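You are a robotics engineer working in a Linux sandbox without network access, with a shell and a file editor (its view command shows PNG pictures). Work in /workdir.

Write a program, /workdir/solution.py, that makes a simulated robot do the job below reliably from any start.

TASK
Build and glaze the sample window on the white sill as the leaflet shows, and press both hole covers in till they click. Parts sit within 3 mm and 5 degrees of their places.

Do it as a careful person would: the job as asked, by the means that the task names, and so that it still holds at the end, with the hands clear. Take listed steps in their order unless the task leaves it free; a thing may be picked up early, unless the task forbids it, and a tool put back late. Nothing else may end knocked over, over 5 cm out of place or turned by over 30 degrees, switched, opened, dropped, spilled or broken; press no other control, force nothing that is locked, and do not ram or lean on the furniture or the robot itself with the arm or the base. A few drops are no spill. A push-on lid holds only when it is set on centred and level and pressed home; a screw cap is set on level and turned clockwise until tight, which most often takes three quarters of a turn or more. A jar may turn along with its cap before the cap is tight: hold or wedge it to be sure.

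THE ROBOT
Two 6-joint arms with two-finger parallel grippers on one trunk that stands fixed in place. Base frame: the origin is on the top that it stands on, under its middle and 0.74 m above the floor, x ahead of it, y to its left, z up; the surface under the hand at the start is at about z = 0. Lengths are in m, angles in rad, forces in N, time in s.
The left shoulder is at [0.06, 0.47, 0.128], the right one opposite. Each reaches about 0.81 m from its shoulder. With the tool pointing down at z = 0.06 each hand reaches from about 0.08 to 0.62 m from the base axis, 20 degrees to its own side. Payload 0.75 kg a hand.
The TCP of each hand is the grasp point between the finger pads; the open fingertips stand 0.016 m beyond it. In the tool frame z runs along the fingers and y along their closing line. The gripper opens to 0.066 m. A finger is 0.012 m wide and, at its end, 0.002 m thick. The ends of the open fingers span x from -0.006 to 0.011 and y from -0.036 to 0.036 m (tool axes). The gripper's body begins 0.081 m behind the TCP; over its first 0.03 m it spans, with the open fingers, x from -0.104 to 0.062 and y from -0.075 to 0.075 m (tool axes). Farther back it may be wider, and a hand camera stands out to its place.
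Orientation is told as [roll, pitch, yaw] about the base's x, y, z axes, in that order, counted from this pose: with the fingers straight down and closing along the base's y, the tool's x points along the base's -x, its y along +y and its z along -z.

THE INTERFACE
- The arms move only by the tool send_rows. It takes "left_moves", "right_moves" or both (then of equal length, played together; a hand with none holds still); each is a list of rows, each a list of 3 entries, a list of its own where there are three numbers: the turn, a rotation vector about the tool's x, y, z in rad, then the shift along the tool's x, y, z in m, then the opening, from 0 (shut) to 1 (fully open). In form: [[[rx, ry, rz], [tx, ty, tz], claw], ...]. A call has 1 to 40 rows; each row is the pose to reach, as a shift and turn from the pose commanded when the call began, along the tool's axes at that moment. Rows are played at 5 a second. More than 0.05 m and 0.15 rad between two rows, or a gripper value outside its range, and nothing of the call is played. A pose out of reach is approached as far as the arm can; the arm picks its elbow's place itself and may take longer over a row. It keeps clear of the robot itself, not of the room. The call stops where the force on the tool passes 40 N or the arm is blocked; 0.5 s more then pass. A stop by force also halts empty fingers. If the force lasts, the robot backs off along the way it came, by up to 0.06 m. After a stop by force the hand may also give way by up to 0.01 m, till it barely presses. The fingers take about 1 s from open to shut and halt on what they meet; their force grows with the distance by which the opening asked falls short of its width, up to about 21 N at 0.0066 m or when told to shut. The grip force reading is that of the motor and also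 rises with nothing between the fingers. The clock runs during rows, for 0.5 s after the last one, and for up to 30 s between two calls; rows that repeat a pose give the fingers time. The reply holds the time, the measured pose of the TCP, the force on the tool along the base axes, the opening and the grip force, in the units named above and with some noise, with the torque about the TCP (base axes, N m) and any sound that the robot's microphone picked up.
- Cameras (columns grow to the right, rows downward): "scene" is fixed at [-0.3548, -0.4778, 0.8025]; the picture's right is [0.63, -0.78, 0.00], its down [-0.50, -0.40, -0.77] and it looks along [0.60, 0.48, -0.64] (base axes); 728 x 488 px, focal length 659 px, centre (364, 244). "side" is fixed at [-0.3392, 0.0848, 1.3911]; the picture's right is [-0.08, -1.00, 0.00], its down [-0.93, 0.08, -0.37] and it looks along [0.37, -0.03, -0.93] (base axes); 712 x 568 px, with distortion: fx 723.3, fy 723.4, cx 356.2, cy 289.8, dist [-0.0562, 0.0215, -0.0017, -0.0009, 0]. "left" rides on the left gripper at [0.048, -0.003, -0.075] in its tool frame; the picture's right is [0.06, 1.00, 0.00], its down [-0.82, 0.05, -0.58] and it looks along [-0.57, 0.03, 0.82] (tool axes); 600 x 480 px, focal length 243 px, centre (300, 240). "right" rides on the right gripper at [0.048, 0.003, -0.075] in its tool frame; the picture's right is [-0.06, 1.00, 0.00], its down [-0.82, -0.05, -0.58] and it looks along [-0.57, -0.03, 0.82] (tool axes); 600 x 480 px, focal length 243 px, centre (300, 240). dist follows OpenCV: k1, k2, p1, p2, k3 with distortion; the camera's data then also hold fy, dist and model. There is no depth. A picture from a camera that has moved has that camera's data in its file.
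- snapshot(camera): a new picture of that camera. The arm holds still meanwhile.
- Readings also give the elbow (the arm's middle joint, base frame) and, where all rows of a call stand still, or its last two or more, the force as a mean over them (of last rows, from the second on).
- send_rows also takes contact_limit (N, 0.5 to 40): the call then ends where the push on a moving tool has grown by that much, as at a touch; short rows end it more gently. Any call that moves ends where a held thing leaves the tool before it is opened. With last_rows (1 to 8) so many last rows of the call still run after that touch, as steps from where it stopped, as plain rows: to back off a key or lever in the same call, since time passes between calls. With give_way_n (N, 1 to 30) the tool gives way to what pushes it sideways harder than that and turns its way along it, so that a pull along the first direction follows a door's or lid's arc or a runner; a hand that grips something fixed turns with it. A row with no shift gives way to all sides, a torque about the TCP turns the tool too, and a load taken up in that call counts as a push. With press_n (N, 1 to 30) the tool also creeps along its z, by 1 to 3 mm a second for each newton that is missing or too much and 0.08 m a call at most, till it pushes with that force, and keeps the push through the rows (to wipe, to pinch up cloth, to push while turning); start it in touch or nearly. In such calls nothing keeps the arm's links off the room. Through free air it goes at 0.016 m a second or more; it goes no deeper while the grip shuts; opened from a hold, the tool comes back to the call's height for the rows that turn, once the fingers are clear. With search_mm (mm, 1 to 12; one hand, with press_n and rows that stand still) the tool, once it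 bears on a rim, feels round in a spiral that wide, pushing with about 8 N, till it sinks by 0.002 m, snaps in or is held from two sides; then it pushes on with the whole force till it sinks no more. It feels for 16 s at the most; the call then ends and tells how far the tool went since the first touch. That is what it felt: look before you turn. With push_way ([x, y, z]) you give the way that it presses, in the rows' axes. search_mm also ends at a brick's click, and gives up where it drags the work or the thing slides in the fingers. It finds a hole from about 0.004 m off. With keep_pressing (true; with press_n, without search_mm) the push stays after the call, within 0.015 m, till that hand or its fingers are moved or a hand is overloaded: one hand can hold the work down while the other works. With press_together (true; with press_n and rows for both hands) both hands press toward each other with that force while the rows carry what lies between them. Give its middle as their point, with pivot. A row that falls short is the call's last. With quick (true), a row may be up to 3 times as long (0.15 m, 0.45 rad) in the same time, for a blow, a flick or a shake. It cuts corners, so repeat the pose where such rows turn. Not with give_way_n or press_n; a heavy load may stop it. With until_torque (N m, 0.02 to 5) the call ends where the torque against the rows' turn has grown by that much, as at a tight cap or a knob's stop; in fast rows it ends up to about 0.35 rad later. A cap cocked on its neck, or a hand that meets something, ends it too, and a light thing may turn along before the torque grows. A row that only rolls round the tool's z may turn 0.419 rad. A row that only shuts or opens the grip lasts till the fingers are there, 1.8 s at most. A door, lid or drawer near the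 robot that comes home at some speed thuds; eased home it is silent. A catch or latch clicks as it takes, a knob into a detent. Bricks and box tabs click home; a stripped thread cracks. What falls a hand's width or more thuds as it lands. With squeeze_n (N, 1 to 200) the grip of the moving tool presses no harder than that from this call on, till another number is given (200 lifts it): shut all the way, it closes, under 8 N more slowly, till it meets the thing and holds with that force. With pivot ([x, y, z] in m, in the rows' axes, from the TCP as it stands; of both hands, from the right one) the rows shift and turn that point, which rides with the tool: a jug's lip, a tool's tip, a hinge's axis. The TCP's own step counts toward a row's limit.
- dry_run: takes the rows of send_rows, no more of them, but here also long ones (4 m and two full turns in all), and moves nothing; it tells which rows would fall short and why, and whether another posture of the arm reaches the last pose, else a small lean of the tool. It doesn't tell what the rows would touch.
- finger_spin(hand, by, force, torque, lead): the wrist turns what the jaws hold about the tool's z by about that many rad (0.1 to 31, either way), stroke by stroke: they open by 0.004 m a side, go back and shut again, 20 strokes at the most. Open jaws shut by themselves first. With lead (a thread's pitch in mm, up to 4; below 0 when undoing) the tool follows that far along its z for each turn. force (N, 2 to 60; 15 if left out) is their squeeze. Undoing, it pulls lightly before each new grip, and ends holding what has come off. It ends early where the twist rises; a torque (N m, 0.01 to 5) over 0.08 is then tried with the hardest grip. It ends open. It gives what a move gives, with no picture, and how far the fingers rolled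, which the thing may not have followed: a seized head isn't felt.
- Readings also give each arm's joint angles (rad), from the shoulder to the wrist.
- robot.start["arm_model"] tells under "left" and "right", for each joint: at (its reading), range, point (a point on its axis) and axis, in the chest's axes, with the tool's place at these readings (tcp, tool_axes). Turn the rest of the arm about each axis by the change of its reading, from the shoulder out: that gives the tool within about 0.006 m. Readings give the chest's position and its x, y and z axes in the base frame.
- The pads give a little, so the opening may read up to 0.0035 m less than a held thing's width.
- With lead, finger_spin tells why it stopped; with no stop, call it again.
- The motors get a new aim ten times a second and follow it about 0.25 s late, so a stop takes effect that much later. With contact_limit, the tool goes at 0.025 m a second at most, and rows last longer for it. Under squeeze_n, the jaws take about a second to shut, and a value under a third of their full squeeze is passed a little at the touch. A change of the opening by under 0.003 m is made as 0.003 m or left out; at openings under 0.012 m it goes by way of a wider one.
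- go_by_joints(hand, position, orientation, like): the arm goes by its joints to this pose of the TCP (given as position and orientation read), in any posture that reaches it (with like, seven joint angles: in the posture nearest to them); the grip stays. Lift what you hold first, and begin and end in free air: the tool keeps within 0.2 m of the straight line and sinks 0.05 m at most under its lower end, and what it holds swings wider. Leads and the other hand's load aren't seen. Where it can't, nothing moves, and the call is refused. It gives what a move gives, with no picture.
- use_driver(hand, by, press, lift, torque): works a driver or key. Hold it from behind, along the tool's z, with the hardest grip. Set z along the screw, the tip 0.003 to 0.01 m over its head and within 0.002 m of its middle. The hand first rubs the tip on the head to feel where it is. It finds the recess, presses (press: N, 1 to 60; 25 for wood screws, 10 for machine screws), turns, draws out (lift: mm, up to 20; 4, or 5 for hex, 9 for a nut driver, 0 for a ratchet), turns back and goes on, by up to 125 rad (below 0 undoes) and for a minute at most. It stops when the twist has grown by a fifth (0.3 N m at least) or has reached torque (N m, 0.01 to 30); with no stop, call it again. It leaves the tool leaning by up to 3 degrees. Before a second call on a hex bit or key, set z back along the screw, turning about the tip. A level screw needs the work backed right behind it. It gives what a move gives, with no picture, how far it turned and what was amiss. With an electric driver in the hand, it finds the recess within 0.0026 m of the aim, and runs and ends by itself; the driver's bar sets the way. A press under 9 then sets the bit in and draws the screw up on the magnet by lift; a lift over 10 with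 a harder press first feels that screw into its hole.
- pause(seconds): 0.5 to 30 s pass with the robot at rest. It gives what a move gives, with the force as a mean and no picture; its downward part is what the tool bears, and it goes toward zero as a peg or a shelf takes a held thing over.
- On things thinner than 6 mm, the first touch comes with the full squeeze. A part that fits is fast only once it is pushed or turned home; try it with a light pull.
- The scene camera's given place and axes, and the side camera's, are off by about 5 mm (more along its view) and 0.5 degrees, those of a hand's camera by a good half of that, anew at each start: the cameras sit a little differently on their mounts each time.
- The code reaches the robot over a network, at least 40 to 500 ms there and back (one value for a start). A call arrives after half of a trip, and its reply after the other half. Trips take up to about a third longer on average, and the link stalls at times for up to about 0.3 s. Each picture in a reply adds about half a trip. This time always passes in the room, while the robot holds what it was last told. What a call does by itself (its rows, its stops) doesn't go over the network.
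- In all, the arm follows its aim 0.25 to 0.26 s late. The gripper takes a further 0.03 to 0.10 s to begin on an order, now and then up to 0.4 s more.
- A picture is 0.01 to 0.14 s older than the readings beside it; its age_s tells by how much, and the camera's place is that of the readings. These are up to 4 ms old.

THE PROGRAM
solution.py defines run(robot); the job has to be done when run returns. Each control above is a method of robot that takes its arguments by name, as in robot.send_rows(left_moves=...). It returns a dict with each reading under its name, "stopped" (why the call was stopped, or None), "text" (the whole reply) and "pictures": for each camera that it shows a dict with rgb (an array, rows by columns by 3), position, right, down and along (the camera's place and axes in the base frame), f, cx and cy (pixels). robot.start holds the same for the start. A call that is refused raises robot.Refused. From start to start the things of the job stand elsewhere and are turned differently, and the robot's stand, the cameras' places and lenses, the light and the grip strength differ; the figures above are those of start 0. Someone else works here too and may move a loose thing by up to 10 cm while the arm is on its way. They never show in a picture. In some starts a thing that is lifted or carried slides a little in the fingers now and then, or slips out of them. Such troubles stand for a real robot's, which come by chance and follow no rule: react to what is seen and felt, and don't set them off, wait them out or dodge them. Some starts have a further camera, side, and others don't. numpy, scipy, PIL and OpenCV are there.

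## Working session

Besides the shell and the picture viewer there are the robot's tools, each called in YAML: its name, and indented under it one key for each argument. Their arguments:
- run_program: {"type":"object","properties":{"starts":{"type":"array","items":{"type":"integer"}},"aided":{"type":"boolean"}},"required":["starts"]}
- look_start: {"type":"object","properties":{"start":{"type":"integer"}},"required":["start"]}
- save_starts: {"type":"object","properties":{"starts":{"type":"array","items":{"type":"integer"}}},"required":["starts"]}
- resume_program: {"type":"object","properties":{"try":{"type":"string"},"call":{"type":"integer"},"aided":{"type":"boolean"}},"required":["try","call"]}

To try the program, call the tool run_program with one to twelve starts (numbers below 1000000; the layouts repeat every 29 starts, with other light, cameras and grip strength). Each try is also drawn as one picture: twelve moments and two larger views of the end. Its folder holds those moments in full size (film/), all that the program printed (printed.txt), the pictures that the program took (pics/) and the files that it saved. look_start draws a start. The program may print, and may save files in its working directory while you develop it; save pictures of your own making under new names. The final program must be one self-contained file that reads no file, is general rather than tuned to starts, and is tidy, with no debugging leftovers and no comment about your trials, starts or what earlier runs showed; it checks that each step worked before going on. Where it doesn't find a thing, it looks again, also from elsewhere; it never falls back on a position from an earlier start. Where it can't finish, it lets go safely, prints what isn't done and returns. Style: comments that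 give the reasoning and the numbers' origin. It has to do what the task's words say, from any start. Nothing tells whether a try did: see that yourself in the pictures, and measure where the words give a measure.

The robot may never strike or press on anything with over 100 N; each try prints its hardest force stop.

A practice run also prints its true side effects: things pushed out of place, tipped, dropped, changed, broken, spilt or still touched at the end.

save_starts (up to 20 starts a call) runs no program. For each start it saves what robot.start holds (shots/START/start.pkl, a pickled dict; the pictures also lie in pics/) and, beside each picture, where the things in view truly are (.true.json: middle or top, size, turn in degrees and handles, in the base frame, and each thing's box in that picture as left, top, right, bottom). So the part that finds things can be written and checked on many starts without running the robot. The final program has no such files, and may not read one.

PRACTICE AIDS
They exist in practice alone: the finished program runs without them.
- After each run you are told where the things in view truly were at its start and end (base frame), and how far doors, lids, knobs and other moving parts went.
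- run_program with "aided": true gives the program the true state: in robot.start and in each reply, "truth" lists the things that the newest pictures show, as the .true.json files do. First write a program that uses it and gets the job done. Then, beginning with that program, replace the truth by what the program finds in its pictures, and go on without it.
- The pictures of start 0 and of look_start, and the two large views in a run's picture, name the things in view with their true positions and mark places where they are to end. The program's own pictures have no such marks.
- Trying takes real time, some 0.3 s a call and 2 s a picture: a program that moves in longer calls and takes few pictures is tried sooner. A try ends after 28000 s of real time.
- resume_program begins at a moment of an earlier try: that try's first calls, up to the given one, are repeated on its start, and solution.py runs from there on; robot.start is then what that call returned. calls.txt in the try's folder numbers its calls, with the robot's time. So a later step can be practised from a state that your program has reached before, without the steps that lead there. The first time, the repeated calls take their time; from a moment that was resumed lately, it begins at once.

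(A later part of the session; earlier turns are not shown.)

View /workdir/v/a.png

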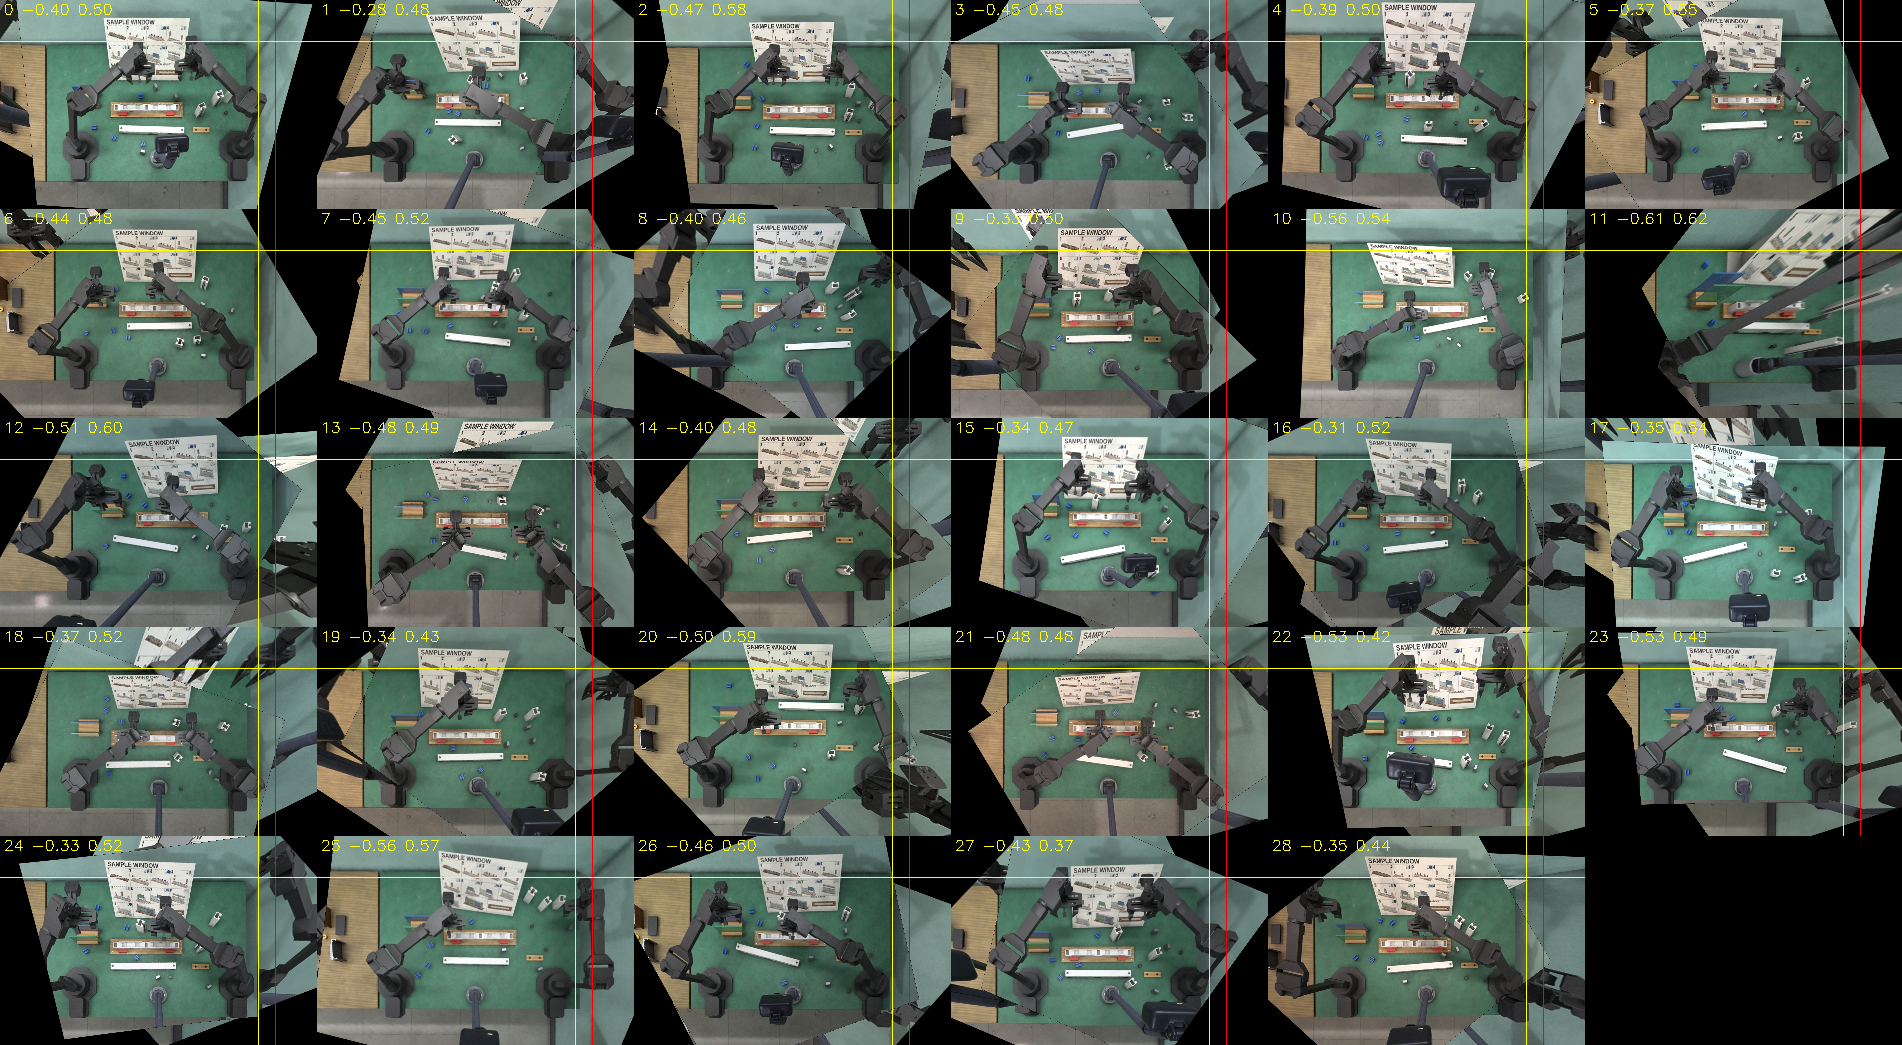

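```bash
cd /workdir && ls && wc -l src/*.py && cat src/10_geom.py src/20_shapes.py
```

```text
__pycache__
a1.py
a2.py
a3.py
b1.py
b1b.py
b2.py
b3.py
b4.py
b5.py
base.py
bund.py
c1.py
cal0.py
dev.py
e1.py
e2.py
e3.py
e4.py
ef.py
ex0.py
f1.py
full.py
geo.py
lg.py
mon.py
msill.py
old
pics
runs
shots
sillfit.pkl
sillfit2.pkl
sim.py
solution.py
src
start0
t1.py
t2.py
t3.py
t4.py
t5.py
tr.py
v
x1.py
  129 src/10_geom.py
  224 src/20_shapes.py
  292 src/30_vision.py
  143 src/40_arm.py
  215 src/50_room.py
  109 src/60_calib.py
   64 src/70_survey.py
 1176 total
import itertools

import cv2
import numpy as np
from scipy.spatial.transform import Rotation

MM = 1e-3
DEG = np.pi / 180


class Trouble(Exception):
    """A step did not work out; the text says what was seen or felt."""


# ---------------------------------------------------------------------------
# Rigid poses: 4 x 4 matrices, singly or in stacks
# ---------------------------------------------------------------------------

def turn(axis, angle):
    """Rotation about x (0), y (1) or z (2)."""
    angle = np.asarray(angle, float)
    m = np.tile(np.eye(4), angle.shape + (1, 1))
    i, j = (axis + 1) % 3, (axis + 2) % 3
    m[..., i, i] = m[..., j, j] = np.cos(angle)
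    m[..., j, i] = np.sin(angle)
    m[..., i, j] = -np.sin(angle)
    return m


def shift(x=0.0, y=0.0, z=0.0):
    offset = np.stack(np.broadcast_arrays(x, y, z), -1)
    m = np.tile(np.eye(4), offset.shape[:-1] + (1, 1))
    m[..., :3, 3] = offset
    return m


def flat_pose(x, y, yaw):
    """A pose on the table."""
    return shift(x, y) @ turn(2, yaw)


def inverse(m):
    out = np.zeros_like(m)
    out[..., :3, :3] = np.swapaxes(m[..., :3, :3], -1, -2)
    out[..., :3, 3:] = -out[..., :3, :3] @ m[..., :3, 3:]
    out[..., 3, 3] = 1
    return out


def apply(m, points):
    """Points (n x 3) under one pose, or under each pose of a stack."""
    points = np.asarray(points, float)
    if points.ndim == 1:
        return m[..., :3, :3] @ points + m[..., :3, 3]
    return points @ np.swapaxes(m[..., :3, :3], -1, -2) + m[..., None, :3, 3]


def from_twist(v):
    """The pose for [shift, rotation vector]."""
    v = np.asarray(v, float)
    m = shift(v[..., 0], v[..., 1], v[..., 2])
    m[..., :3, :3] = Rotation.from_rotvec(v[..., 3:]).as_matrix()
    return m


def to_twist(m):
    return np.concatenate([m[..., :3, 3], Rotation.from_matrix(m[..., :3, :3]).as_rotvec()], -1)


def yaw_of(m):
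    return np.arctan2(m[..., 1, 0], m[..., 0, 0])


def norm(v):
    return np.linalg.norm(v, axis=-1)


def grid(*axes):
    """All combinations of the given values, one flat array for each axis."""
    return [a.ravel() for a in np.meshgrid(*axes, indexing='ij')]


TOOL_DOWN = np.diag([-1.0, 1.0, -1.0, 1.0])     # the tool's axes at zero roll, pitch and yaw


# ---------------------------------------------------------------------------
# Kinematics. Lengths are those of robot.start["arm_model"]; the six joints are
# base, shoulder, elbow, forearm roll, wrist pitch and tool roll.
# ---------------------------------------------------------------------------

UPPER_ARM = (0.06, 0.0, 0.3)
FOREARM = 0.3
HAND_LENGTH = 0.1997        # wrist centre to TCP
# The model's joint ranges less a margin for the offsets that calibration finds. The elbow
# also stays 0.25 rad short of straight and the wrist 0.25 rad off its singular line.
JOINT_LOW = np.array([-2.9, -1.7, 0.45, -2.0, 0.25, -2.93])
JOINT_HIGH = np.array([2.9, 1.17, 2.85, 2.0, 2.12, 2.93])


def arm_frames(shoulder, q):
    """The frames at the elbow and at the wrist centre, and the tool's pose."""
    q = np.asarray(q, float)
    elbow = shift(*shoulder) @ turn(2, q[..., 0]) @ turn(1, q[..., 1]) @ shift(*UPPER_ARM)
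    wrist = elbow @ turn(1, q[..., 2]) @ shift(z=FOREARM)
    hand = wrist @ turn(2, q[..., 3]) @ turn(1, q[..., 4]) @ turn(2, q[..., 5])
    return elbow, wrist, hand @ shift(z=HAND_LENGTH)


def forward(shoulder, q):
    return arm_frames(shoulder, q)[2]


def solve_joints(shoulder, tool):
    """Elbow-up joint angles for tool poses; NaN where the wrist is out of reach."""
    wrist = tool[..., :3, 3] - tool[..., :3, 2] * HAND_LENGTH - shoulder
    upper, crank = norm(UPPER_ARM), np.arctan2(UPPER_ARM[0], UPPER_ARM[2])
    cosine = ((wrist ** 2).sum(-1) - upper ** 2 - FOREARM ** 2) / (2 * upper * FOREARM)
    bend = np.arccos(np.where(np.abs(cosine) <= 1, cosine, np.nan))
    base = np.arctan2(wrist[..., 1], wrist[..., 0])
    lean = (np.arctan2(norm(wrist[..., :2]), wrist[..., 2]) - crank
            - np.arctan2(FOREARM * np.sin(bend), upper + FOREARM * np.cos(bend)))
    m = turn(1, -(lean + bend + crank)) @ turn(2, -base) @ tool
    return np.stack([base, lean, bend + crank, np.arctan2(m[..., 1, 2], m[..., 0, 2]),
                     np.arccos(np.clip(m[..., 2, 2], -1, 1)),
                     np.arctan2(m[..., 2, 1], -m[..., 2, 0])], -1)


def in_range(q):
    return ((q >= JOINT_LOW) & (q <= JOINT_HIGH)).all(-1)


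# ---------------------------------------------------------------------------
# Shapes. All sizes are in mm and were measured by fitting these models to
# close pictures from the hand cameras. A shape stands on its own z = 0.
# ---------------------------------------------------------------------------

TABLE, RED, WOOD, BLUE, WHITE, GREY, BLACK, PLAIN = range(8)     # colour classes


def ring(points):
    return [(points[i], points[(i + 1) % len(points)]) for i in range(len(points))]


def rectangle(x0, x1, y0, y1, z):
    return ring([(x0, y0, z), (x1, y0, z), (x1, y1, z), (x0, y1, z)])


def uprights(x0, x1, y0, y1, z0, z1):
    return [((x, y, z0), (x, y, z1)) for x in (x0, x1) for y in (y0, y1)]


def circle(x, y, z, radius, corners=20):
    return [(x + radius * np.cos(a), y + radius * np.sin(a), z)
            for a in np.arange(corners) * 2 * np.pi / corners]


def box(x0, x1, y0, y1, z0, z1):
    return [sorted((x0, x1)), sorted((y0, y1)), sorted((z0, z1))]


def box_edges(x0, x1, y0, y1, z0, z1):
    return (rectangle(x0, x1, y0, y1, z0) + rectangle(x0, x1, y0, y1, z1)
            + uprights(x0, x1, y0, y1, z0, z1))


def patch(colour, xs, ys, zs):
    """Points that should show in the given colour."""
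    return [(x, y, z, colour) for x, y, z in itertools.product(xs, ys, zs)]


class Shape:
    """edges: what the fine fit looks for; solids: boxes that hide edges; marks: coloured
    points for the coarse search; bulk: boxes that the hands keep off; bodies: corner sets of
    round pieces, whose outline depends on the view."""

    def __init__(self, name, edges, solids, marks, bulk=None, bodies=(), spacing=0.009):
        self.name = name
        self.edges = np.array(edges, float).reshape(-1, 2, 3) * MM
        self.solids = np.array(solids, float).reshape(-1, 3, 2) * MM
        self.marks = np.array([m[:3] for m in marks], float) * MM
        self.colours = np.array([m[3] for m in marks], int)
        self.bodies = [np.array(b, float) * MM for b in bodies]
        if bulk is None:
            self.bulk = np.stack([self.solids[..., 0].min(0), self.solids[..., 1].max(0)], -1)[None]
        else:
            self.bulk = np.array(bulk, float) * MM
        self.low, self.high = self.bulk[..., 0].min(0), self.bulk[..., 1].max(0)
        self.middle = (self.low + self.high) / 2
        self.corners = np.array(list(itertools.product(*zip(self.low, self.high))))
        self.skin = np.vstack([box_skin(b, spacing) for b in self.bulk])


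def box_skin(bounds, spacing):
    """Points on the faces of a box, close enough that no finger passes between them."""
    axes = [np.linspace(a, b, int(np.ceil((b - a) / spacing)) + 1) for a, b in bounds]
    points = np.stack(grid(*axes), -1)
    return points[((points == bounds[:, 0]) | (points == bounds[:, 1])).any(1)]


# The sill's frame: x across it, y along it. Heights count from the table.
BOARD_TOP, SILL_TOP = 12.0, 40.3
SOCKET_Y, RECESS_Y = 178.2, (-126.1, -52.05, 52.05, 126.1)
SOCKET_DEPTH, RECESS_DEPTH = 23.0, 5.0


def make_jig():
    """The white sill, clamped on its wooden board."""
    top, rail_top, clamp_top = SILL_TOP, SILL_TOP + 7.9, BOARD_TOP + 11.6
    edges = (rectangle(-45, 45, -215, 215, BOARD_TOP) + rectangle(-18, 18, -190, 190, BOARD_TOP)
             + uprights(-18, 18, -190, 190, BOARD_TOP, top))
    bulk = [box(-45, 45, -215, 215, 0, BOARD_TOP), box(-18, 18, -190, 190, BOARD_TOP, top)]
    solids = list(bulk)
    marks = (patch(WHITE, (-14, 0, 14), (-155, -95, -83, -25, 25, 83, 95, 155), [top])
             + patch(WOOD, (-40, -27, 27, 40), (-195, -90, -30, 30, 90, 195), [BOARD_TOP])
             + patch(WOOD, (-20, 0, 20), (-209, -200, 200, 209), [BOARD_TOP])
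             + patch(TABLE, (-52, 52), range(-200, 201, 50), [0])
             + patch(TABLE, (-30, -10, 10, 30), (-223, 223), [0]))
    for y in (-SOCKET_Y, 0, SOCKET_Y):
        edges += rectangle(-14.2, 14.2, y - 8.2, y + 8.2, top)
    for y in RECESS_Y:
        edges += rectangle(-11.5, 11.5, y - 13.4, y + 13.4, top)
    for end in (-1, 1):
        edges.append(((-18, end * 190, top), (18, end * 190, top)))
        near, far = end * 22.65, end * 155.4
        for side in (-1, 1):
            outer, inner = side * 18, side * 14.65
            rail = (outer, inner, near, far)
            clamp = (outer, side * 37.9, end * 115.9, end * 164.9, BOARD_TOP, clamp_top)
            edges += rectangle(*rail, rail_top) + uprights(*rail, top, rail_top) + box_edges(*clamp)
            edges += [((inner, near, top), (inner, far, top)), ((outer, 0, top), (outer, near, top)),
                      ((outer, far, top), (outer, end * 190, top))]
            solids += [box(*rail, top - 1, rail_top), box(*clamp)]
            bulk += [box(*rail, top, rail_top), box(*clamp)]
        marks += patch(RED, (-34, -28, -22), end * np.linspace(120, 161, 5), [clamp_top])
    return Shape('sill', edges, solids, marks, bulk)


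def make_spigot():
    """16 x 28 x 46, with both ends chamfered."""
    edges = box_edges(-8, 8, -14, 14, 3.3, 42.7)
    for z, shoulder in ((0, 3.3), (46, 42.7)):
        edges += rectangle(-6, 6, -12, 12, z)
        edges += [((8 * i, 14 * j, shoulder), (6 * i, 12 * j, z)) for i in (-1, 1) for j in (-1, 1)]
    solids = [box(-8, 8, -14, 14, 3.3, 42.7), box(-6, 6, -12, 12, 0, 46)]
    return Shape('spigot', edges, solids, patch(GREY, (-5.5, 5.5), (-11, 0, 11), (4, 17, 30, 43)))


def make_block():
    """A setting block: 26 along its groove (x), 22 wide, 18 high."""
    half = [(11, 2), (11, 18), (6.9, 18), (3.75, 11.6), (3.75, 7.7)]
    profile = half + [(-y, z) for y, z in reversed(half)]
    edges = [((-13, y, z), (13, y, z)) for y, z in profile]
    for x in (-13, 13):
        edges += ring([(x, y, z) for y, z in profile])
    solids = [box(-13, 13, -11, 11, 2, 7.7), box(-11, 11, -9, 9, 0, 3)]
    for side in (-1, 1):
        solids += [box(-13, 13, side * 11, side * 6.9, 2, 18), box(-13, 13, side * 11, side * 3.75, 2, 11.6)]
    return Shape('setting block', edges, solids, patch(BLUE, (-11, 0, 11), (-9, 9), (3, 9, 16)))


POST_HEIGHT = 104.0


def make_post(name, grooves):
    """A tube, 23.8 x 36 outside, with a glazing groove toward each side of x in grooves."""
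    h, wall, lip = POST_HEIGHT, 11.9, 20.6
    back = -lip if -1 in grooves else -wall
    edges = rectangle(-8.2, 8.2, -14.2, 14.2, h) + rectangle(-8.2, 8.2, -14.2, 14.2, 0)
    solids = []
    for side in (-1, 1):
        y = side * 18
        edges += ring([(back, y, 0), (lip, y, 0), (lip, y, h), (back, y, h)])
        solids += [box(side * 8.2, side * wall, -18, 18, 0, h), box(-wall, wall, side * 14.2, y, 0, h)]
        if side not in grooves:
            edges += [((side * wall, -18, z), (side * wall, 18, z)) for z in (0, h)]
            continue
        inner, outer = side * wall, side * lip
        edges += [((inner, -6.9, h), (inner, 6.9, h)), ((inner, -3.8, 0), (inner, 3.8, 0))]
        for s in (-1, 1):
            face = [(s * 18, h), (s * 6.9, h), (s * 3.8, h - 6), (s * 3.8, 0), (s * 18, 0)]
            edges += ring([(outer, *p) for p in face])[:-1]
            edges += [((inner, *p), (outer, *p)) for p in face[1:4]]
            solids += [box(side * 8.2, outer, s * 6.9, s * 18, 0, h),
                       box(side * 8.2, outer, s * 3.8, s * 18, 0, h - 6)]
    marks = patch(PLAIN, (back + 3, lip - 3), (-15, 15), np.linspace(4, h - 3, 7))
    return Shape(name, edges, solids, marks)


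PANE_HEIGHT = 98.0


def make_pane(name):
    size = (-75.4, 75.4, -2.75, 2.75, 0, PANE_HEIGHT)
    return Shape(name, box_edges(*size), [box(*size)], patch(BLUE, range(-70, 71, 20), [0], (40, 65, 93)))


RAIL_TOP, RAIL_SHOULDER, HOLE_X = 37.0, 15.0, 178.0


def make_rail():
    size = (-190, 190, -18, 18, RAIL_SHOULDER, RAIL_TOP)
    edges = rectangle(*size[:4], RAIL_TOP) + uprights(*size)
    for end in (-1, 1):
        edges += ring(circle(end * HOLE_X, 0, RAIL_TOP, 6.35, 12))
        edges.append(((end * 190, -18, RAIL_SHOULDER), (end * 190, 18, RAIL_SHOULDER)))
    marks = (patch(WHITE, np.linspace(-160, 160, 9), (-14, 14), [RAIL_TOP])
             + patch(WHITE, (-186, 186), (-14, -10, 10, 14), [RAIL_TOP]))
    return Shape('head rail', edges, [box(*size)], marks, [box(-190, 190, -18, 18, 0, RAIL_TOP)])


def make_cover():
    head = circle(0, 0, 16, 9) + circle(0, 0, 14.5, 10.5) + circle(0, 0, 10, 10.5)
    stem = circle(0, 0, 10, 6) + circle(0, 0, 0, 6)
    return Shape('hole cover', [], [box(-7, 7, -7, 7, 10, 16)], patch(BLACK, (-6, 0, 6), (-6, 0, 6), [13]),
                 [box(-10.5, 10.5, -10.5, 10.5, 0, 16)], [head, stem])


RACK_SLOT_X, RACK_FLOOR = 30.0, 6.0


def make_rack():
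    """The wooden block whose two slots run along y."""
    size = (-50, 50, -60, 60, 0, 30)
    marks = (patch(WOOD, (-45, -15, 0, 15, 45), (-55, -20, 20, 55), [30])
             + patch(TABLE, (-58, 58), (-50, 0, 50), [0]) + patch(TABLE, (-15, 0, 15), (-68, 68), [0]))
    return Shape('rack', box_edges(*size), [box(*size)], marks)


def make_leaflet():
    """A card, 420 wide and 265 high, that leans back by 30 degrees from its foot at x = 0."""
    lean = np.tan(30 * DEG)
    edges = ring([(0, -210, 2), (0, 210, 2), (265 * lean, 210, 265), (265 * lean, -210, 265)])
    marks = patch(TABLE, [-8], range(-200, 201, 40), [0])
    for z in (6, 50, 100, 150, 200, 255):
        marks += patch(PLAIN, [z * lean], (-203, -120, -40, 40, 120, 203), [z])
    steps = [box(z * lean, 193, -210, 210, z, z + 13.25) for z in np.arange(20) * 13.25]
    return Shape('leaflet', edges, [box(160, 193, -210, 210, 0, 3)], marks, steps, spacing=0.03)


def make_stand():
    """The robot's own trunk and the feet of its arms, in the base frame."""
    bulk = [box(-55, 55, -40, 40, 0, 90), box(-40, 40, -55, 55, 0, 90)]
    bulk += [box(-0.3 * z - 45, -0.3 * z + 40, -40, 40, z, z + 70) for z in range(90, 500, 70)]
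    for y in (-470, 470):
        bulk += [box(-140, 160, y - 50, y + 50, 0, 15), box(-20, 130, y - 100, y + 100, 0, 15),
                 box(-130, 120, y - 60, y + 60, 0, 160)]
    return Shape('trunk', [], bulk, [], bulk, spacing=0.02)


JIG, SPIGOT, BLOCK, RAIL, COVER = make_jig(), make_spigot(), make_block(), make_rail(), make_cover()
STILE, MULLION = make_post('stile', [1]), make_post('mullion', [-1, 1])
GREEN_PANE, BLUE_PANE = make_pane('green pane'), make_pane('blue pane')
RACK, LEAFLET, STAND = make_rack(), make_leaflet(), make_stand()
```

```bash
cd /workdir && cat src/30_vision.py src/40_arm.py
```

```text
# ---------------------------------------------------------------------------
# Pictures
# ---------------------------------------------------------------------------

# Corners of a finger's outline in the tool frame, y counted outward from the pad: the tip's
# near and far corner, a point up the inner edge and one up the outer edge.
FINGER_CORNERS = np.array([[8.21, 0.65, 16.62], [-1.17, -0.07, 14.73],
                           [-24.62, 6.47, -50.0], [16.47, 19.38, -25.0]]) * MM


def finger_corners(gap, side):
    return (FINGER_CORNERS + [0, gap / 2, 0]) * [1, side, 1]


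def ramp(value, zero, one):
    return np.clip((value - zero) / (one - zero), 0, 1)


def given_pose(picture):
    axes = np.array([picture['right'], picture['down'], picture['along']], float).T
    pose = shift(*picture['position'])
    pose[:3, :3] = Rotation.from_matrix(axes).as_matrix()
    return pose


class View:
    """One picture, as a pinhole camera would have taken it."""

    def __init__(self, picture, arm=None):
        self.rgb = np.ascontiguousarray(picture['rgb'], np.uint8)
        self.focal = picture['f']
        self.centre = np.array([picture['cx'], picture['cy']]) - 0.5    # pixel i spans i .. i + 1
        if picture.get('dist') is not None:
            lens = np.array([[self.focal, 0, self.centre[0]], [0, self.focal, self.centre[1]], [0, 0, 1]])
            self.rgb = cv2.undistort(self.rgb, lens, np.asarray(picture['dist'], float))
        self.size = np.array(self.rgb.shape[1::-1])
        self.given = given_pose(picture)
        self.arm = arm
        self.free = np.pad(np.ones(self.size[::-1] - 8, bool), 4)       # pixels that show the room
        self._classes = None
        if arm is not None:
            self.joints, self.gap = arm.joints_for_camera(self.given), arm.gap
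            self.mask_fingers()

    @property
    def pose(self):
        """Where the camera was, by the arm's present calibration."""
        if self.arm is None:
            return self.given
        return forward(self.arm.shoulder, self.joints + self.arm.offsets) @ self.arm.mount

    def project(self, points):
        """Pixels for points in the camera's frame."""
        return points[..., :2] / np.maximum(points[..., 2:], 1e-3) * self.focal + self.centre

    def pixels(self, points):
        """Rows, columns and whether the picture shows the room there."""
        uv = np.clip(self.project(points), 0, self.size - 1).round().astype(int)
        rows, columns = uv[..., 1], uv[..., 0]
        return rows, columns, self.free[rows, columns] & (points[..., 2] > 0.02)

    def mask_fingers(self):
        mask = np.pad(np.zeros(self.size[::-1] - 2, np.uint8), 1, constant_values=1)
        for side in (-1, 1):
            near, far, inner, outer = finger_corners(self.gap, side)
            outline = [outer + [0, side * 0.15, 0], outer, near, far, inner]
            uv = self.project(apply(inverse(self.arm.mount), outline))
            uv[-1] = uv[-2] + (uv[-1] - uv[-2]) * 2     # the inner edge runs on out of the picture
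            cv2.fillPoly(mask, [np.vstack([uv, [uv[0, 0], uv[-1, 1]]]).round().astype(np.int32)], 1)
        mask[-25:] = 1      # the gripper's body may show along the lower border
        self.free = cv2.dilate(mask, np.ones((7, 7), np.uint8)) == 0

    def tone(self):
        """Near-logarithmic brightness, so that edges count alike in light and shade."""
        return np.log(self.rgb.astype(np.float32) + 25) * 100

    @property
    def classes(self):
        """How well each pixel fits each colour class, 0 to 255."""
        if self._classes is None:
            self._classes = self.classify()
        return self._classes

    def classify(self):
        light = np.log(cv2.GaussianBlur(self.rgb.astype(np.float32), (0, 0), 0.7) + 4)
        green, yellow = light[..., 1] - light[..., 0], light[..., 1] - light[..., 2]
        bright = light[..., 1]
        # The green table is the white balance: it reads 0.42 and 0.14 where grey reads 0 and 0.
        table = self.free & (green > 0.25) & (yellow > -0.05) & (yellow < 0.4) & (bright > 3.7)
        if table.sum() > 2000:
            green = green - np.clip(np.median(green[table]) - 0.42, -0.12, 0.12)
            yellow = yellow - np.clip(np.median(yellow[table]) - 0.16, -0.12, 0.12)
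        bright = bright - (np.median(bright[table]) if table.sum() > 2000 else 4.7)
        plain = ramp(green, 0.25, 0.17) * ramp(green, -0.3, -0.2) * ramp(np.abs(yellow), 0.28, 0.18)
        maps = [None] * 8
        maps[TABLE] = ramp(green, 0.17, 0.25) * ramp(yellow, -0.14, -0.04)
        maps[RED] = ramp(green, -0.5, -0.7)
        maps[WOOD] = ramp(green, -0.02, -0.12) * ramp(green, -0.7, -0.5) * ramp(yellow, 0.15, 0.25)
        maps[BLUE] = ramp(yellow, -0.12, -0.26) * ramp(green, 0.1, 0.25)
        maps[WHITE] = plain * ramp(bright, -0.3, 0.1)
        maps[GREY] = plain * ramp(bright, -1.2, -0.9)
        maps[BLACK] = plain * ramp(bright, -0.2, -0.55)
        maps[PLAIN] = plain
        return (np.array(maps) * 255).astype(np.uint8)


def hidden(points, eye, boxes, shrink=0.15 * MM):
    """Whether the line from each point to the eye passes through one of the boxes."""
    way = eye - points
    way = np.where(np.abs(way) < 1e-9, 1e-9, way)[:, None]
    a = (boxes[None, :, :, 0] + shrink - points[:, None]) / way
    b = (boxes[None, :, :, 1] - shrink - points[:, None]) / way
    enter, leave = np.minimum(a, b).max(2), np.maximum(a, b).min(2)
    return ((leave > enter) & (leave > 0) & (enter < 1)).any(1)


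def blocked(points, eye, blockers):
    """Whether other things, given as (shape, pose), stand between the points and the eye."""
    out = np.zeros(len(points), bool)
    for shape, pose in blockers:
        back = inverse(pose)
        out |= hidden(apply(back, points), apply(back, eye), shape.bulk, -0.5 * MM)
    return out


def colour_score(view, shape, poses, keep=slice(None)):
    """For poses in the camera's frame: the share of marks in the right colour less the share
    in a wrong one. Marks that can't be seen count for nothing."""
    rows, columns, seen = view.pixels(apply(poses, shape.marks[keep]))
    return (seen * (view.classes[shape.colours[keep], rows, columns] / 127.5 - 1)).mean(-1)


def climb(score, start, spread, rounds=7, count=250):
    """Maximise a rough score by sampling ever closer round the best tenth of the samples."""
    random = np.random.default_rng(0)
    middle, spread = np.array(start, float), np.array(spread, float)
    for _ in range(rounds):
        tries = middle + spread * random.standard_normal((count, len(middle)))
        tries[0] = middle
        best = tries[np.argsort(-score(tries))[:count // 10]]
        middle, spread = best.mean(0), 0.75 * best.std(0) + 0.25 * spread
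    return middle, float(score(middle[None])[0])


# ---------------------------------------------------------------------------
# Fitting a shape's edges to pictures
# ---------------------------------------------------------------------------

def outline_edges(view, shape, pose):
    """The shape's own edges, and the outlines that its round pieces have in this view."""
    edges, earlier = [shape.edges], []
    for body in shape.bodies:
        uv = view.project(apply(pose, body)).astype(np.float32)
        hull = cv2.convexHull(uv, returnPoints=False)[:, 0]
        pairs = np.stack([hull, np.roll(hull, -1)], 1)
        keep = [all(cv2.pointPolygonTest(other, tuple(map(float, uv[pair].mean(0))), True) < -0.5
                    for other in earlier) for pair in pairs]
        edges.append(body[pairs[keep]])
        earlier.append(uv[hull])
    return np.concatenate(edges)


def edge_samples(view, camera, shape, pose, blockers=(), spacing=4.0):
    """Visible points on the shape's edges, with their pixels and the edges' normals there."""
    seen_as = inverse(camera) @ pose
    edges = outline_edges(view, shape, seen_as)
    way = edges[:, 1] - edges[:, 0]
    ends = [np.clip(view.project(apply(seen_as, edges[:, i])), -300, 900) for i in (0, 1)]
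    counts = np.maximum((norm(ends[1] - ends[0]) / spacing).round().astype(int), 1)
    edge = np.repeat(np.arange(len(edges)), counts)
    along = (np.arange(len(edge)) - np.repeat(np.cumsum(counts) - counts, counts) + 0.5) / counts[edge]
    points, way = edges[edge, 0] + along[:, None] * way[edge], way[edge]
    keep = view.pixels(apply(seen_as, points))[2]
    points, way = points[keep], way[keep]
    keep = ~hidden(points, inverse(seen_as)[:3, 3], shape.solids)
    points, way = points[keep], way[keep]
    keep = ~blocked(apply(pose, points), camera[:3, 3], blockers)
    points, way = points[keep], way[keep]
    uv = view.project(apply(seen_as, points))
    step = view.project(apply(seen_as, points + 1e-3 * way)) - uv
    return points, uv, np.stack([-step[:, 1], step[:, 0]], 1) / (norm(step)[:, None] + 1e-12)


def cross_sections(tone, uv, normals, reach):
    """The picture's slope across each edge, in half pixels from -reach to reach."""
    steps = np.arange(-reach - 1, reach + 1.01, 0.5)
    tangents = normals[:, ::-1] * [1, -1]
    section = 0
    for aside in (-1.5, -0.5, 0.5, 1.5):
        at = (uv[:, None] + steps[:, None] * normals[:, None] + aside * tangents[:, None]).astype(np.float32)
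        section = section + cv2.remap(tone, at[..., 0], at[..., 1], cv2.INTER_CUBIC,
                                      borderMode=cv2.BORDER_REPLICATE) / 4
    return steps[1:-1], section[:, 2:] - section[:, :-2]


def best_peak(steps, slope, reach):
    """Offset and strength of the strongest slope, with nearer ones preferred."""
    inner = slope[:, 1:-1]
    peak = (inner >= slope[:, :-2]) & (inner > slope[:, 2:]) & (inner > 3)      # 3: above the grain
    merit = np.where(peak, np.sqrt(np.abs(inner)) * np.exp(-0.5 * (steps[1:-1] / (0.7 * reach)) ** 2), 0)
    i, j = np.arange(len(slope)), merit.argmax(1) + 1
    a, b, c = slope[i, j - 1], slope[i, j], slope[i, j + 1]
    offset = steps[j] + np.clip(0.25 * (a - c) / np.minimum(a - 2 * b + c, -1e-6), -0.5, 0.5)
    return offset, np.where(merit.max(1) > 0, b, 0)


def twist_jacobian(view, frame, points, normals):
    """Pixels along the normals for a twist about frame (its pose in the camera's frame)."""
    depth = points[:, 2:]
    pull = np.hstack([normals / depth, -(normals * points[:, :2]).sum(1)[:, None] / depth ** 2]) * view.focal
    return np.hstack([pull @ frame[:3, :3], np.cross(points - frame[:3, 3], pull) @ frame[:3, :3]])


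class Fit:
    """pose; information about a twist in the fit's frame; support: the share of the visible
    edge that was found; found: how many samples that is."""

    def __init__(self, pose, information, support, found):
        self.pose, self.information, self.support, self.found = pose, information, support, found


def fit_edges(shape, pose, sights, frame, sigma, reaches=(6, 4, 3, 2), blockers=()):
    """Move the pose till the shape's edges lie on the pictures' edges.

    sights are (view, camera pose). The pose is expected to be right to sigma, as a twist about
    frame. Each round searches reach pixels to both sides of every edge."""
    tones = [view.tone() for view, _ in sights]
    prior = np.diag(1 / np.asarray(sigma, float) ** 2)
    held, twist = inverse(frame) @ pose, np.zeros(6)
    for reach in reaches:
        matches = []
        for (view, camera), tone in zip(sights, tones):
            points, uv, normals = edge_samples(view, camera, shape, pose, blockers)
            if len(points):
                steps, slope = cross_sections(tone, uv, normals, reach)
                offset, strength = best_peak(steps, np.sqrt((slope ** 2).mean(2)), reach)
                matches.append((view, inverse(camera), points, uv + offset[:, None] * normals, normals, strength))
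        if not matches:
            return Fit(pose, np.zeros((6, 6)), 0.0, 0.0)
        strength = np.concatenate([m[5] for m in matches])
        for _ in range(4):
            moved = frame @ shift(*twist[:3])
            jacobian, misses = [], []
            for view, back, points, goal, normals, _ in matches:
                seen = apply(back @ pose, points)
                jacobian.append(twist_jacobian(view, back @ moved, seen, normals))
                misses.append(((view.project(seen) - goal) * normals).sum(1))
            jacobian, misses = np.vstack(jacobian), np.concatenate(misses)
            # Neighbouring samples err alike, so each counts as if it were good to reach / 2 pixels.
            weight = np.minimum(strength / 12, 1) / (1 + (4 * misses / reach) ** 2) * (2 / reach) ** 2
            information = jacobian.T @ (jacobian * weight[:, None])
            twist = twist - np.linalg.solve(information + prior, jacobian.T @ (weight * misses) + prior @ twist)
            pose = frame @ from_twist(twist) @ held
    hits = np.minimum(strength / 8, 1) * np.exp(-0.5 * (misses / 0.7) ** 2)
    return Fit(pose, information, float(hits.mean()), float(hits.sum()))


def fit_mount(view, mount):
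    """The camera's true place on the hand, from where the dark, open fingers show."""
    edges = []
    for side in (-1, 1):
        near, far, inner, outer = finger_corners(view.gap, side)
        # Each edge runs so that its normal points away from the finger.
        edges += [pair[::side] for pair in ((near, far), (far, inner), (outer, near))]
    points = np.vstack([np.linspace(a, b, int(norm(b - a) / MM) + 2)[1:-1] for a, b in edges])
    ways = np.vstack([np.tile(b - a, (int(norm(b - a) / MM), 1)) for a, b in edges])
    tone = view.tone().mean(2)
    # For the wide search the brightness is capped, which leaves the fingers' outline as the
    # only strong edge.
    capped = np.minimum(tone, np.median(tone[~view.free]) + 55)
    prior = np.diag(1 / np.array([2.5 * MM] * 3 + [0.004] * 3) ** 2)    # the stated mounting errors
    twist = np.zeros(6)
    for reach in (20, 14, 10, 6, 4, 3, 2, 2):
        back = from_twist(twist) @ inverse(mount)
        uv = view.project(apply(back, points))
        step = view.project(apply(back, points + 1e-3 * ways)) - uv
        normals = np.stack([-step[:, 1], step[:, 0]], 1) / norm(step)[:, None]
        sections = cross_sections(capped if reach > 3 else tone, uv, normals, reach)
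        offset, strength = best_peak(*sections, 10 * reach)
        strength = strength * ((uv > 3) & (uv < view.size - 4)).all(1)
        goal = uv + offset[:, None] * normals
        for _ in range(3):
            seen = apply(from_twist(twist) @ inverse(mount), points)
            misses = ((view.project(seen) - goal) * normals).sum(1)
            jacobian = twist_jacobian(view, np.eye(4), seen, normals)
            weight = np.minimum(strength / 12, 1) / (1 + (4 * misses / reach) ** 2) * (2 / reach) ** 2
            information = jacobian.T @ (jacobian * weight[:, None])
            twist = twist - np.linalg.solve(information + prior, jacobian.T @ (weight * misses) + prior @ twist)
    hits = (strength > 6) & (np.abs(misses) < 0.7)
    return Fit(mount @ inverse(from_twist(twist)), information / 10 + prior, hits.mean(), hits.sum())


# ---------------------------------------------------------------------------
# The arms
# ---------------------------------------------------------------------------

FULL_GAP = 0.066
# The hand cameras' nominal places in the tool frame, as the start pictures give them.
MOUNTS = {'left': from_twist([0.0476, -0.0028, -0.0755, -0.4901, -0.4616, 1.4592]),
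          'right': from_twist([0.0476, 0.0028, -0.0755, -0.4691, -0.4981, 1.5740])}
# How far each joint's aim must lead it before friction lets it move (rad): a little under
# what the readings show, so that making up for it doesn't overshoot.
DEAD_BAND = np.array([2.5, 8.0, 5.5, 3.0, 2.5, 2.0]) * 1e-3


class Link:
    """The robot, with its newest readings."""

    def __init__(self, robot):
        self.robot, self.readings = robot, robot.start

    def call(self, name, **arguments):
        try:
            reply = getattr(self.robot, name)(**arguments)
        except self.robot.Refused as refusal:
            raise Trouble(f'{name} was refused: {refusal}') from refusal
        if 'left_position' in reply:
            self.readings = reply
        return reply


class Arm:
    """One arm. Poses and joints are true ones unless they are called read or aim: the true
    joints are the read ones plus offsets, which calibration finds."""

    def __init__(self, link, side):
        self.link, self.side = link, side
        start = link.robot.start
        self.shoulder = np.add(start['chest position'], start['arm_model'][side]['point'][1]).round(3)
        self.offsets = np.zeros(6)
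        self.mount = MOUNTS[side]
        # A picture's camera place differs from the tool's reading by a fixed shift.
        seen = given_pose(start['pictures'][side]) @ inverse(MOUNTS[side])
        self.camera_bias = shift(*(self.read_pose() - seen)[:3, 3])
        self.aim = self.read_joints()
        self.lead = np.zeros(6)         # how much of the dead band the aim has taken up
        self.opening = FULL_GAP
        self.holding = None

    def reading(self, name):
        return self.link.readings[f'{self.side}_{name}']

    @property
    def gap(self):
        return self.reading('finger_gap')

    def read_pose(self):
        pose = shift(*self.reading('position'))
        pose[:3, :3] = Rotation.from_euler('xyz', self.reading('orientation')).as_matrix()
        return pose @ TOOL_DOWN

    def read_joints(self):
        q = solve_joints(self.shoulder, self.read_pose())
        if np.isnan(q).any():       # fully stretched: the coarser joint readings will do
            q = np.array(self.reading('joint angles'))[[0, 1, 3, 4, 5, 6]]
            q = q * ([-1, 1, 1, -1, 1, -1] if self.side == 'left' else 1)
        return q

    def joints_for_camera(self, camera):
        q = solve_joints(self.shoulder, self.camera_bias @ camera @ inverse(MOUNTS[self.side]))
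        return self.read_joints() if np.isnan(q).any() else q

    def joints(self):
        return self.read_joints() + self.offsets

    def pose(self):
        return forward(self.shoulder, self.joints())

    def solve(self, tool):
        return solve_joints(self.shoulder, tool)

    def look(self):
        return View(self.link.call('snapshot', camera=self.side)['pictures'][self.side], self)

    def rows(self, aims):
        poses = inverse(forward(self.shoulder, self.aim)) @ forward(self.shoulder, aims)
        claw = float(np.clip(self.opening / FULL_GAP, 0, 1))
        return [[twist[3:].tolist(), twist[:3].tolist(), claw] for twist in to_twist(poses)]

    def play(self, aims, **options):
        """Send rows of aimed joints; tells why the robot stopped, if it did."""
        for first in range(0, len(aims), 40):
            part = np.array(aims[first:first + 40])
            before = self.read_joints()
            reply = self.link.call('send_rows', **{f'{self.side}_moves': self.rows(part)}, **options)
            if reply['stopped'] or 'out of reach' in reply['text']:
                self.aim, self.lead = self.read_joints(), np.zeros(6)
                return reply['stopped'] or 'out of reach'
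            lead = self.lead + (part[-1] - self.aim) - (self.read_joints() - before)
            self.aim, self.lead = part[-1], np.clip(lead, -DEAD_BAND, DEAD_BAND)
        return None

    def follow(self, path, speed=0.03):
        """Move through these joints with at most speed metres a row, easing in and out."""
        path = np.vstack([self.aim, np.asarray(path) - self.offsets])
        fine = np.vstack([np.linspace(a, b, 8, endpoint=False) for a, b in zip(path, path[1:])] + [path[-1]])
        poses = forward(self.shoulder, fine)
        steps = to_twist(inverse(poses[:-1]) @ poses[1:])
        # A row may turn 0.15 rad; 0.12 leaves room for the bends between the fine steps.
        rows = np.maximum.reduce([norm(steps[:, :3]) / speed, norm(steps[:, 3:]) / 0.12,
                                  np.abs(np.diff(fine, axis=0)).max(1) / 0.12]) + 1e-6
        along = np.r_[0, np.cumsum(rows)]
        for count in range(1, 400):
            pace = np.minimum(np.minimum(np.arange(1, count + 1), np.arange(count, 0, -1)) / 2.5, 1)
            if pace.sum() >= along[-1]:
                break
        marks = np.cumsum(pace) / pace.sum() * along[-1]
        return self.play(np.stack([np.interp(marks, along, fine[:, j]) for j in range(6)], 1))

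    def grip(self, opening, rows=1):
        """A row that only moves the fingers lasts till they are there."""
        self.opening = float(np.clip(opening, 0, FULL_GAP))
        return self.play([self.aim] * rows)

    def miss(self, goal, point):
        """How far a point of the tool is from where goal has it, and the turn that is missing."""
        pose = self.pose()
        return apply(goal, point) - apply(pose, point), to_twist(goal @ inverse(pose))[3:]

    def nudge(self, goal, point, gain=0.9):
        """One corrected step toward goal, with each joint's dead band made up for.

        A small turn is left as it is: the wrist joints stick and jump by 0.005 rad and more,
        which would upset the point more than the turn matters."""
        pose, q = self.pose(), self.joints()
        if norm(self.miss(goal, point)[1]) < 0.012:
            goal = shift(*(apply(goal, point) - apply(pose, point))) @ pose
        step = (self.solve(goal) - q) * gain
        if np.isnan(step).any():
            return 'out of reach'
        step = step + (np.sign(step) * DEAD_BAND - self.lead) * ramp(np.abs(step), 2e-4, 8e-4)
        count = int(max(norm(goal[:3, 3] - pose[:3, 3]) / 0.006, np.abs(step).sum() / 0.1)) + 1
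        return self.play(np.linspace(self.aim, self.aim + step, count + 1)[1:])
```

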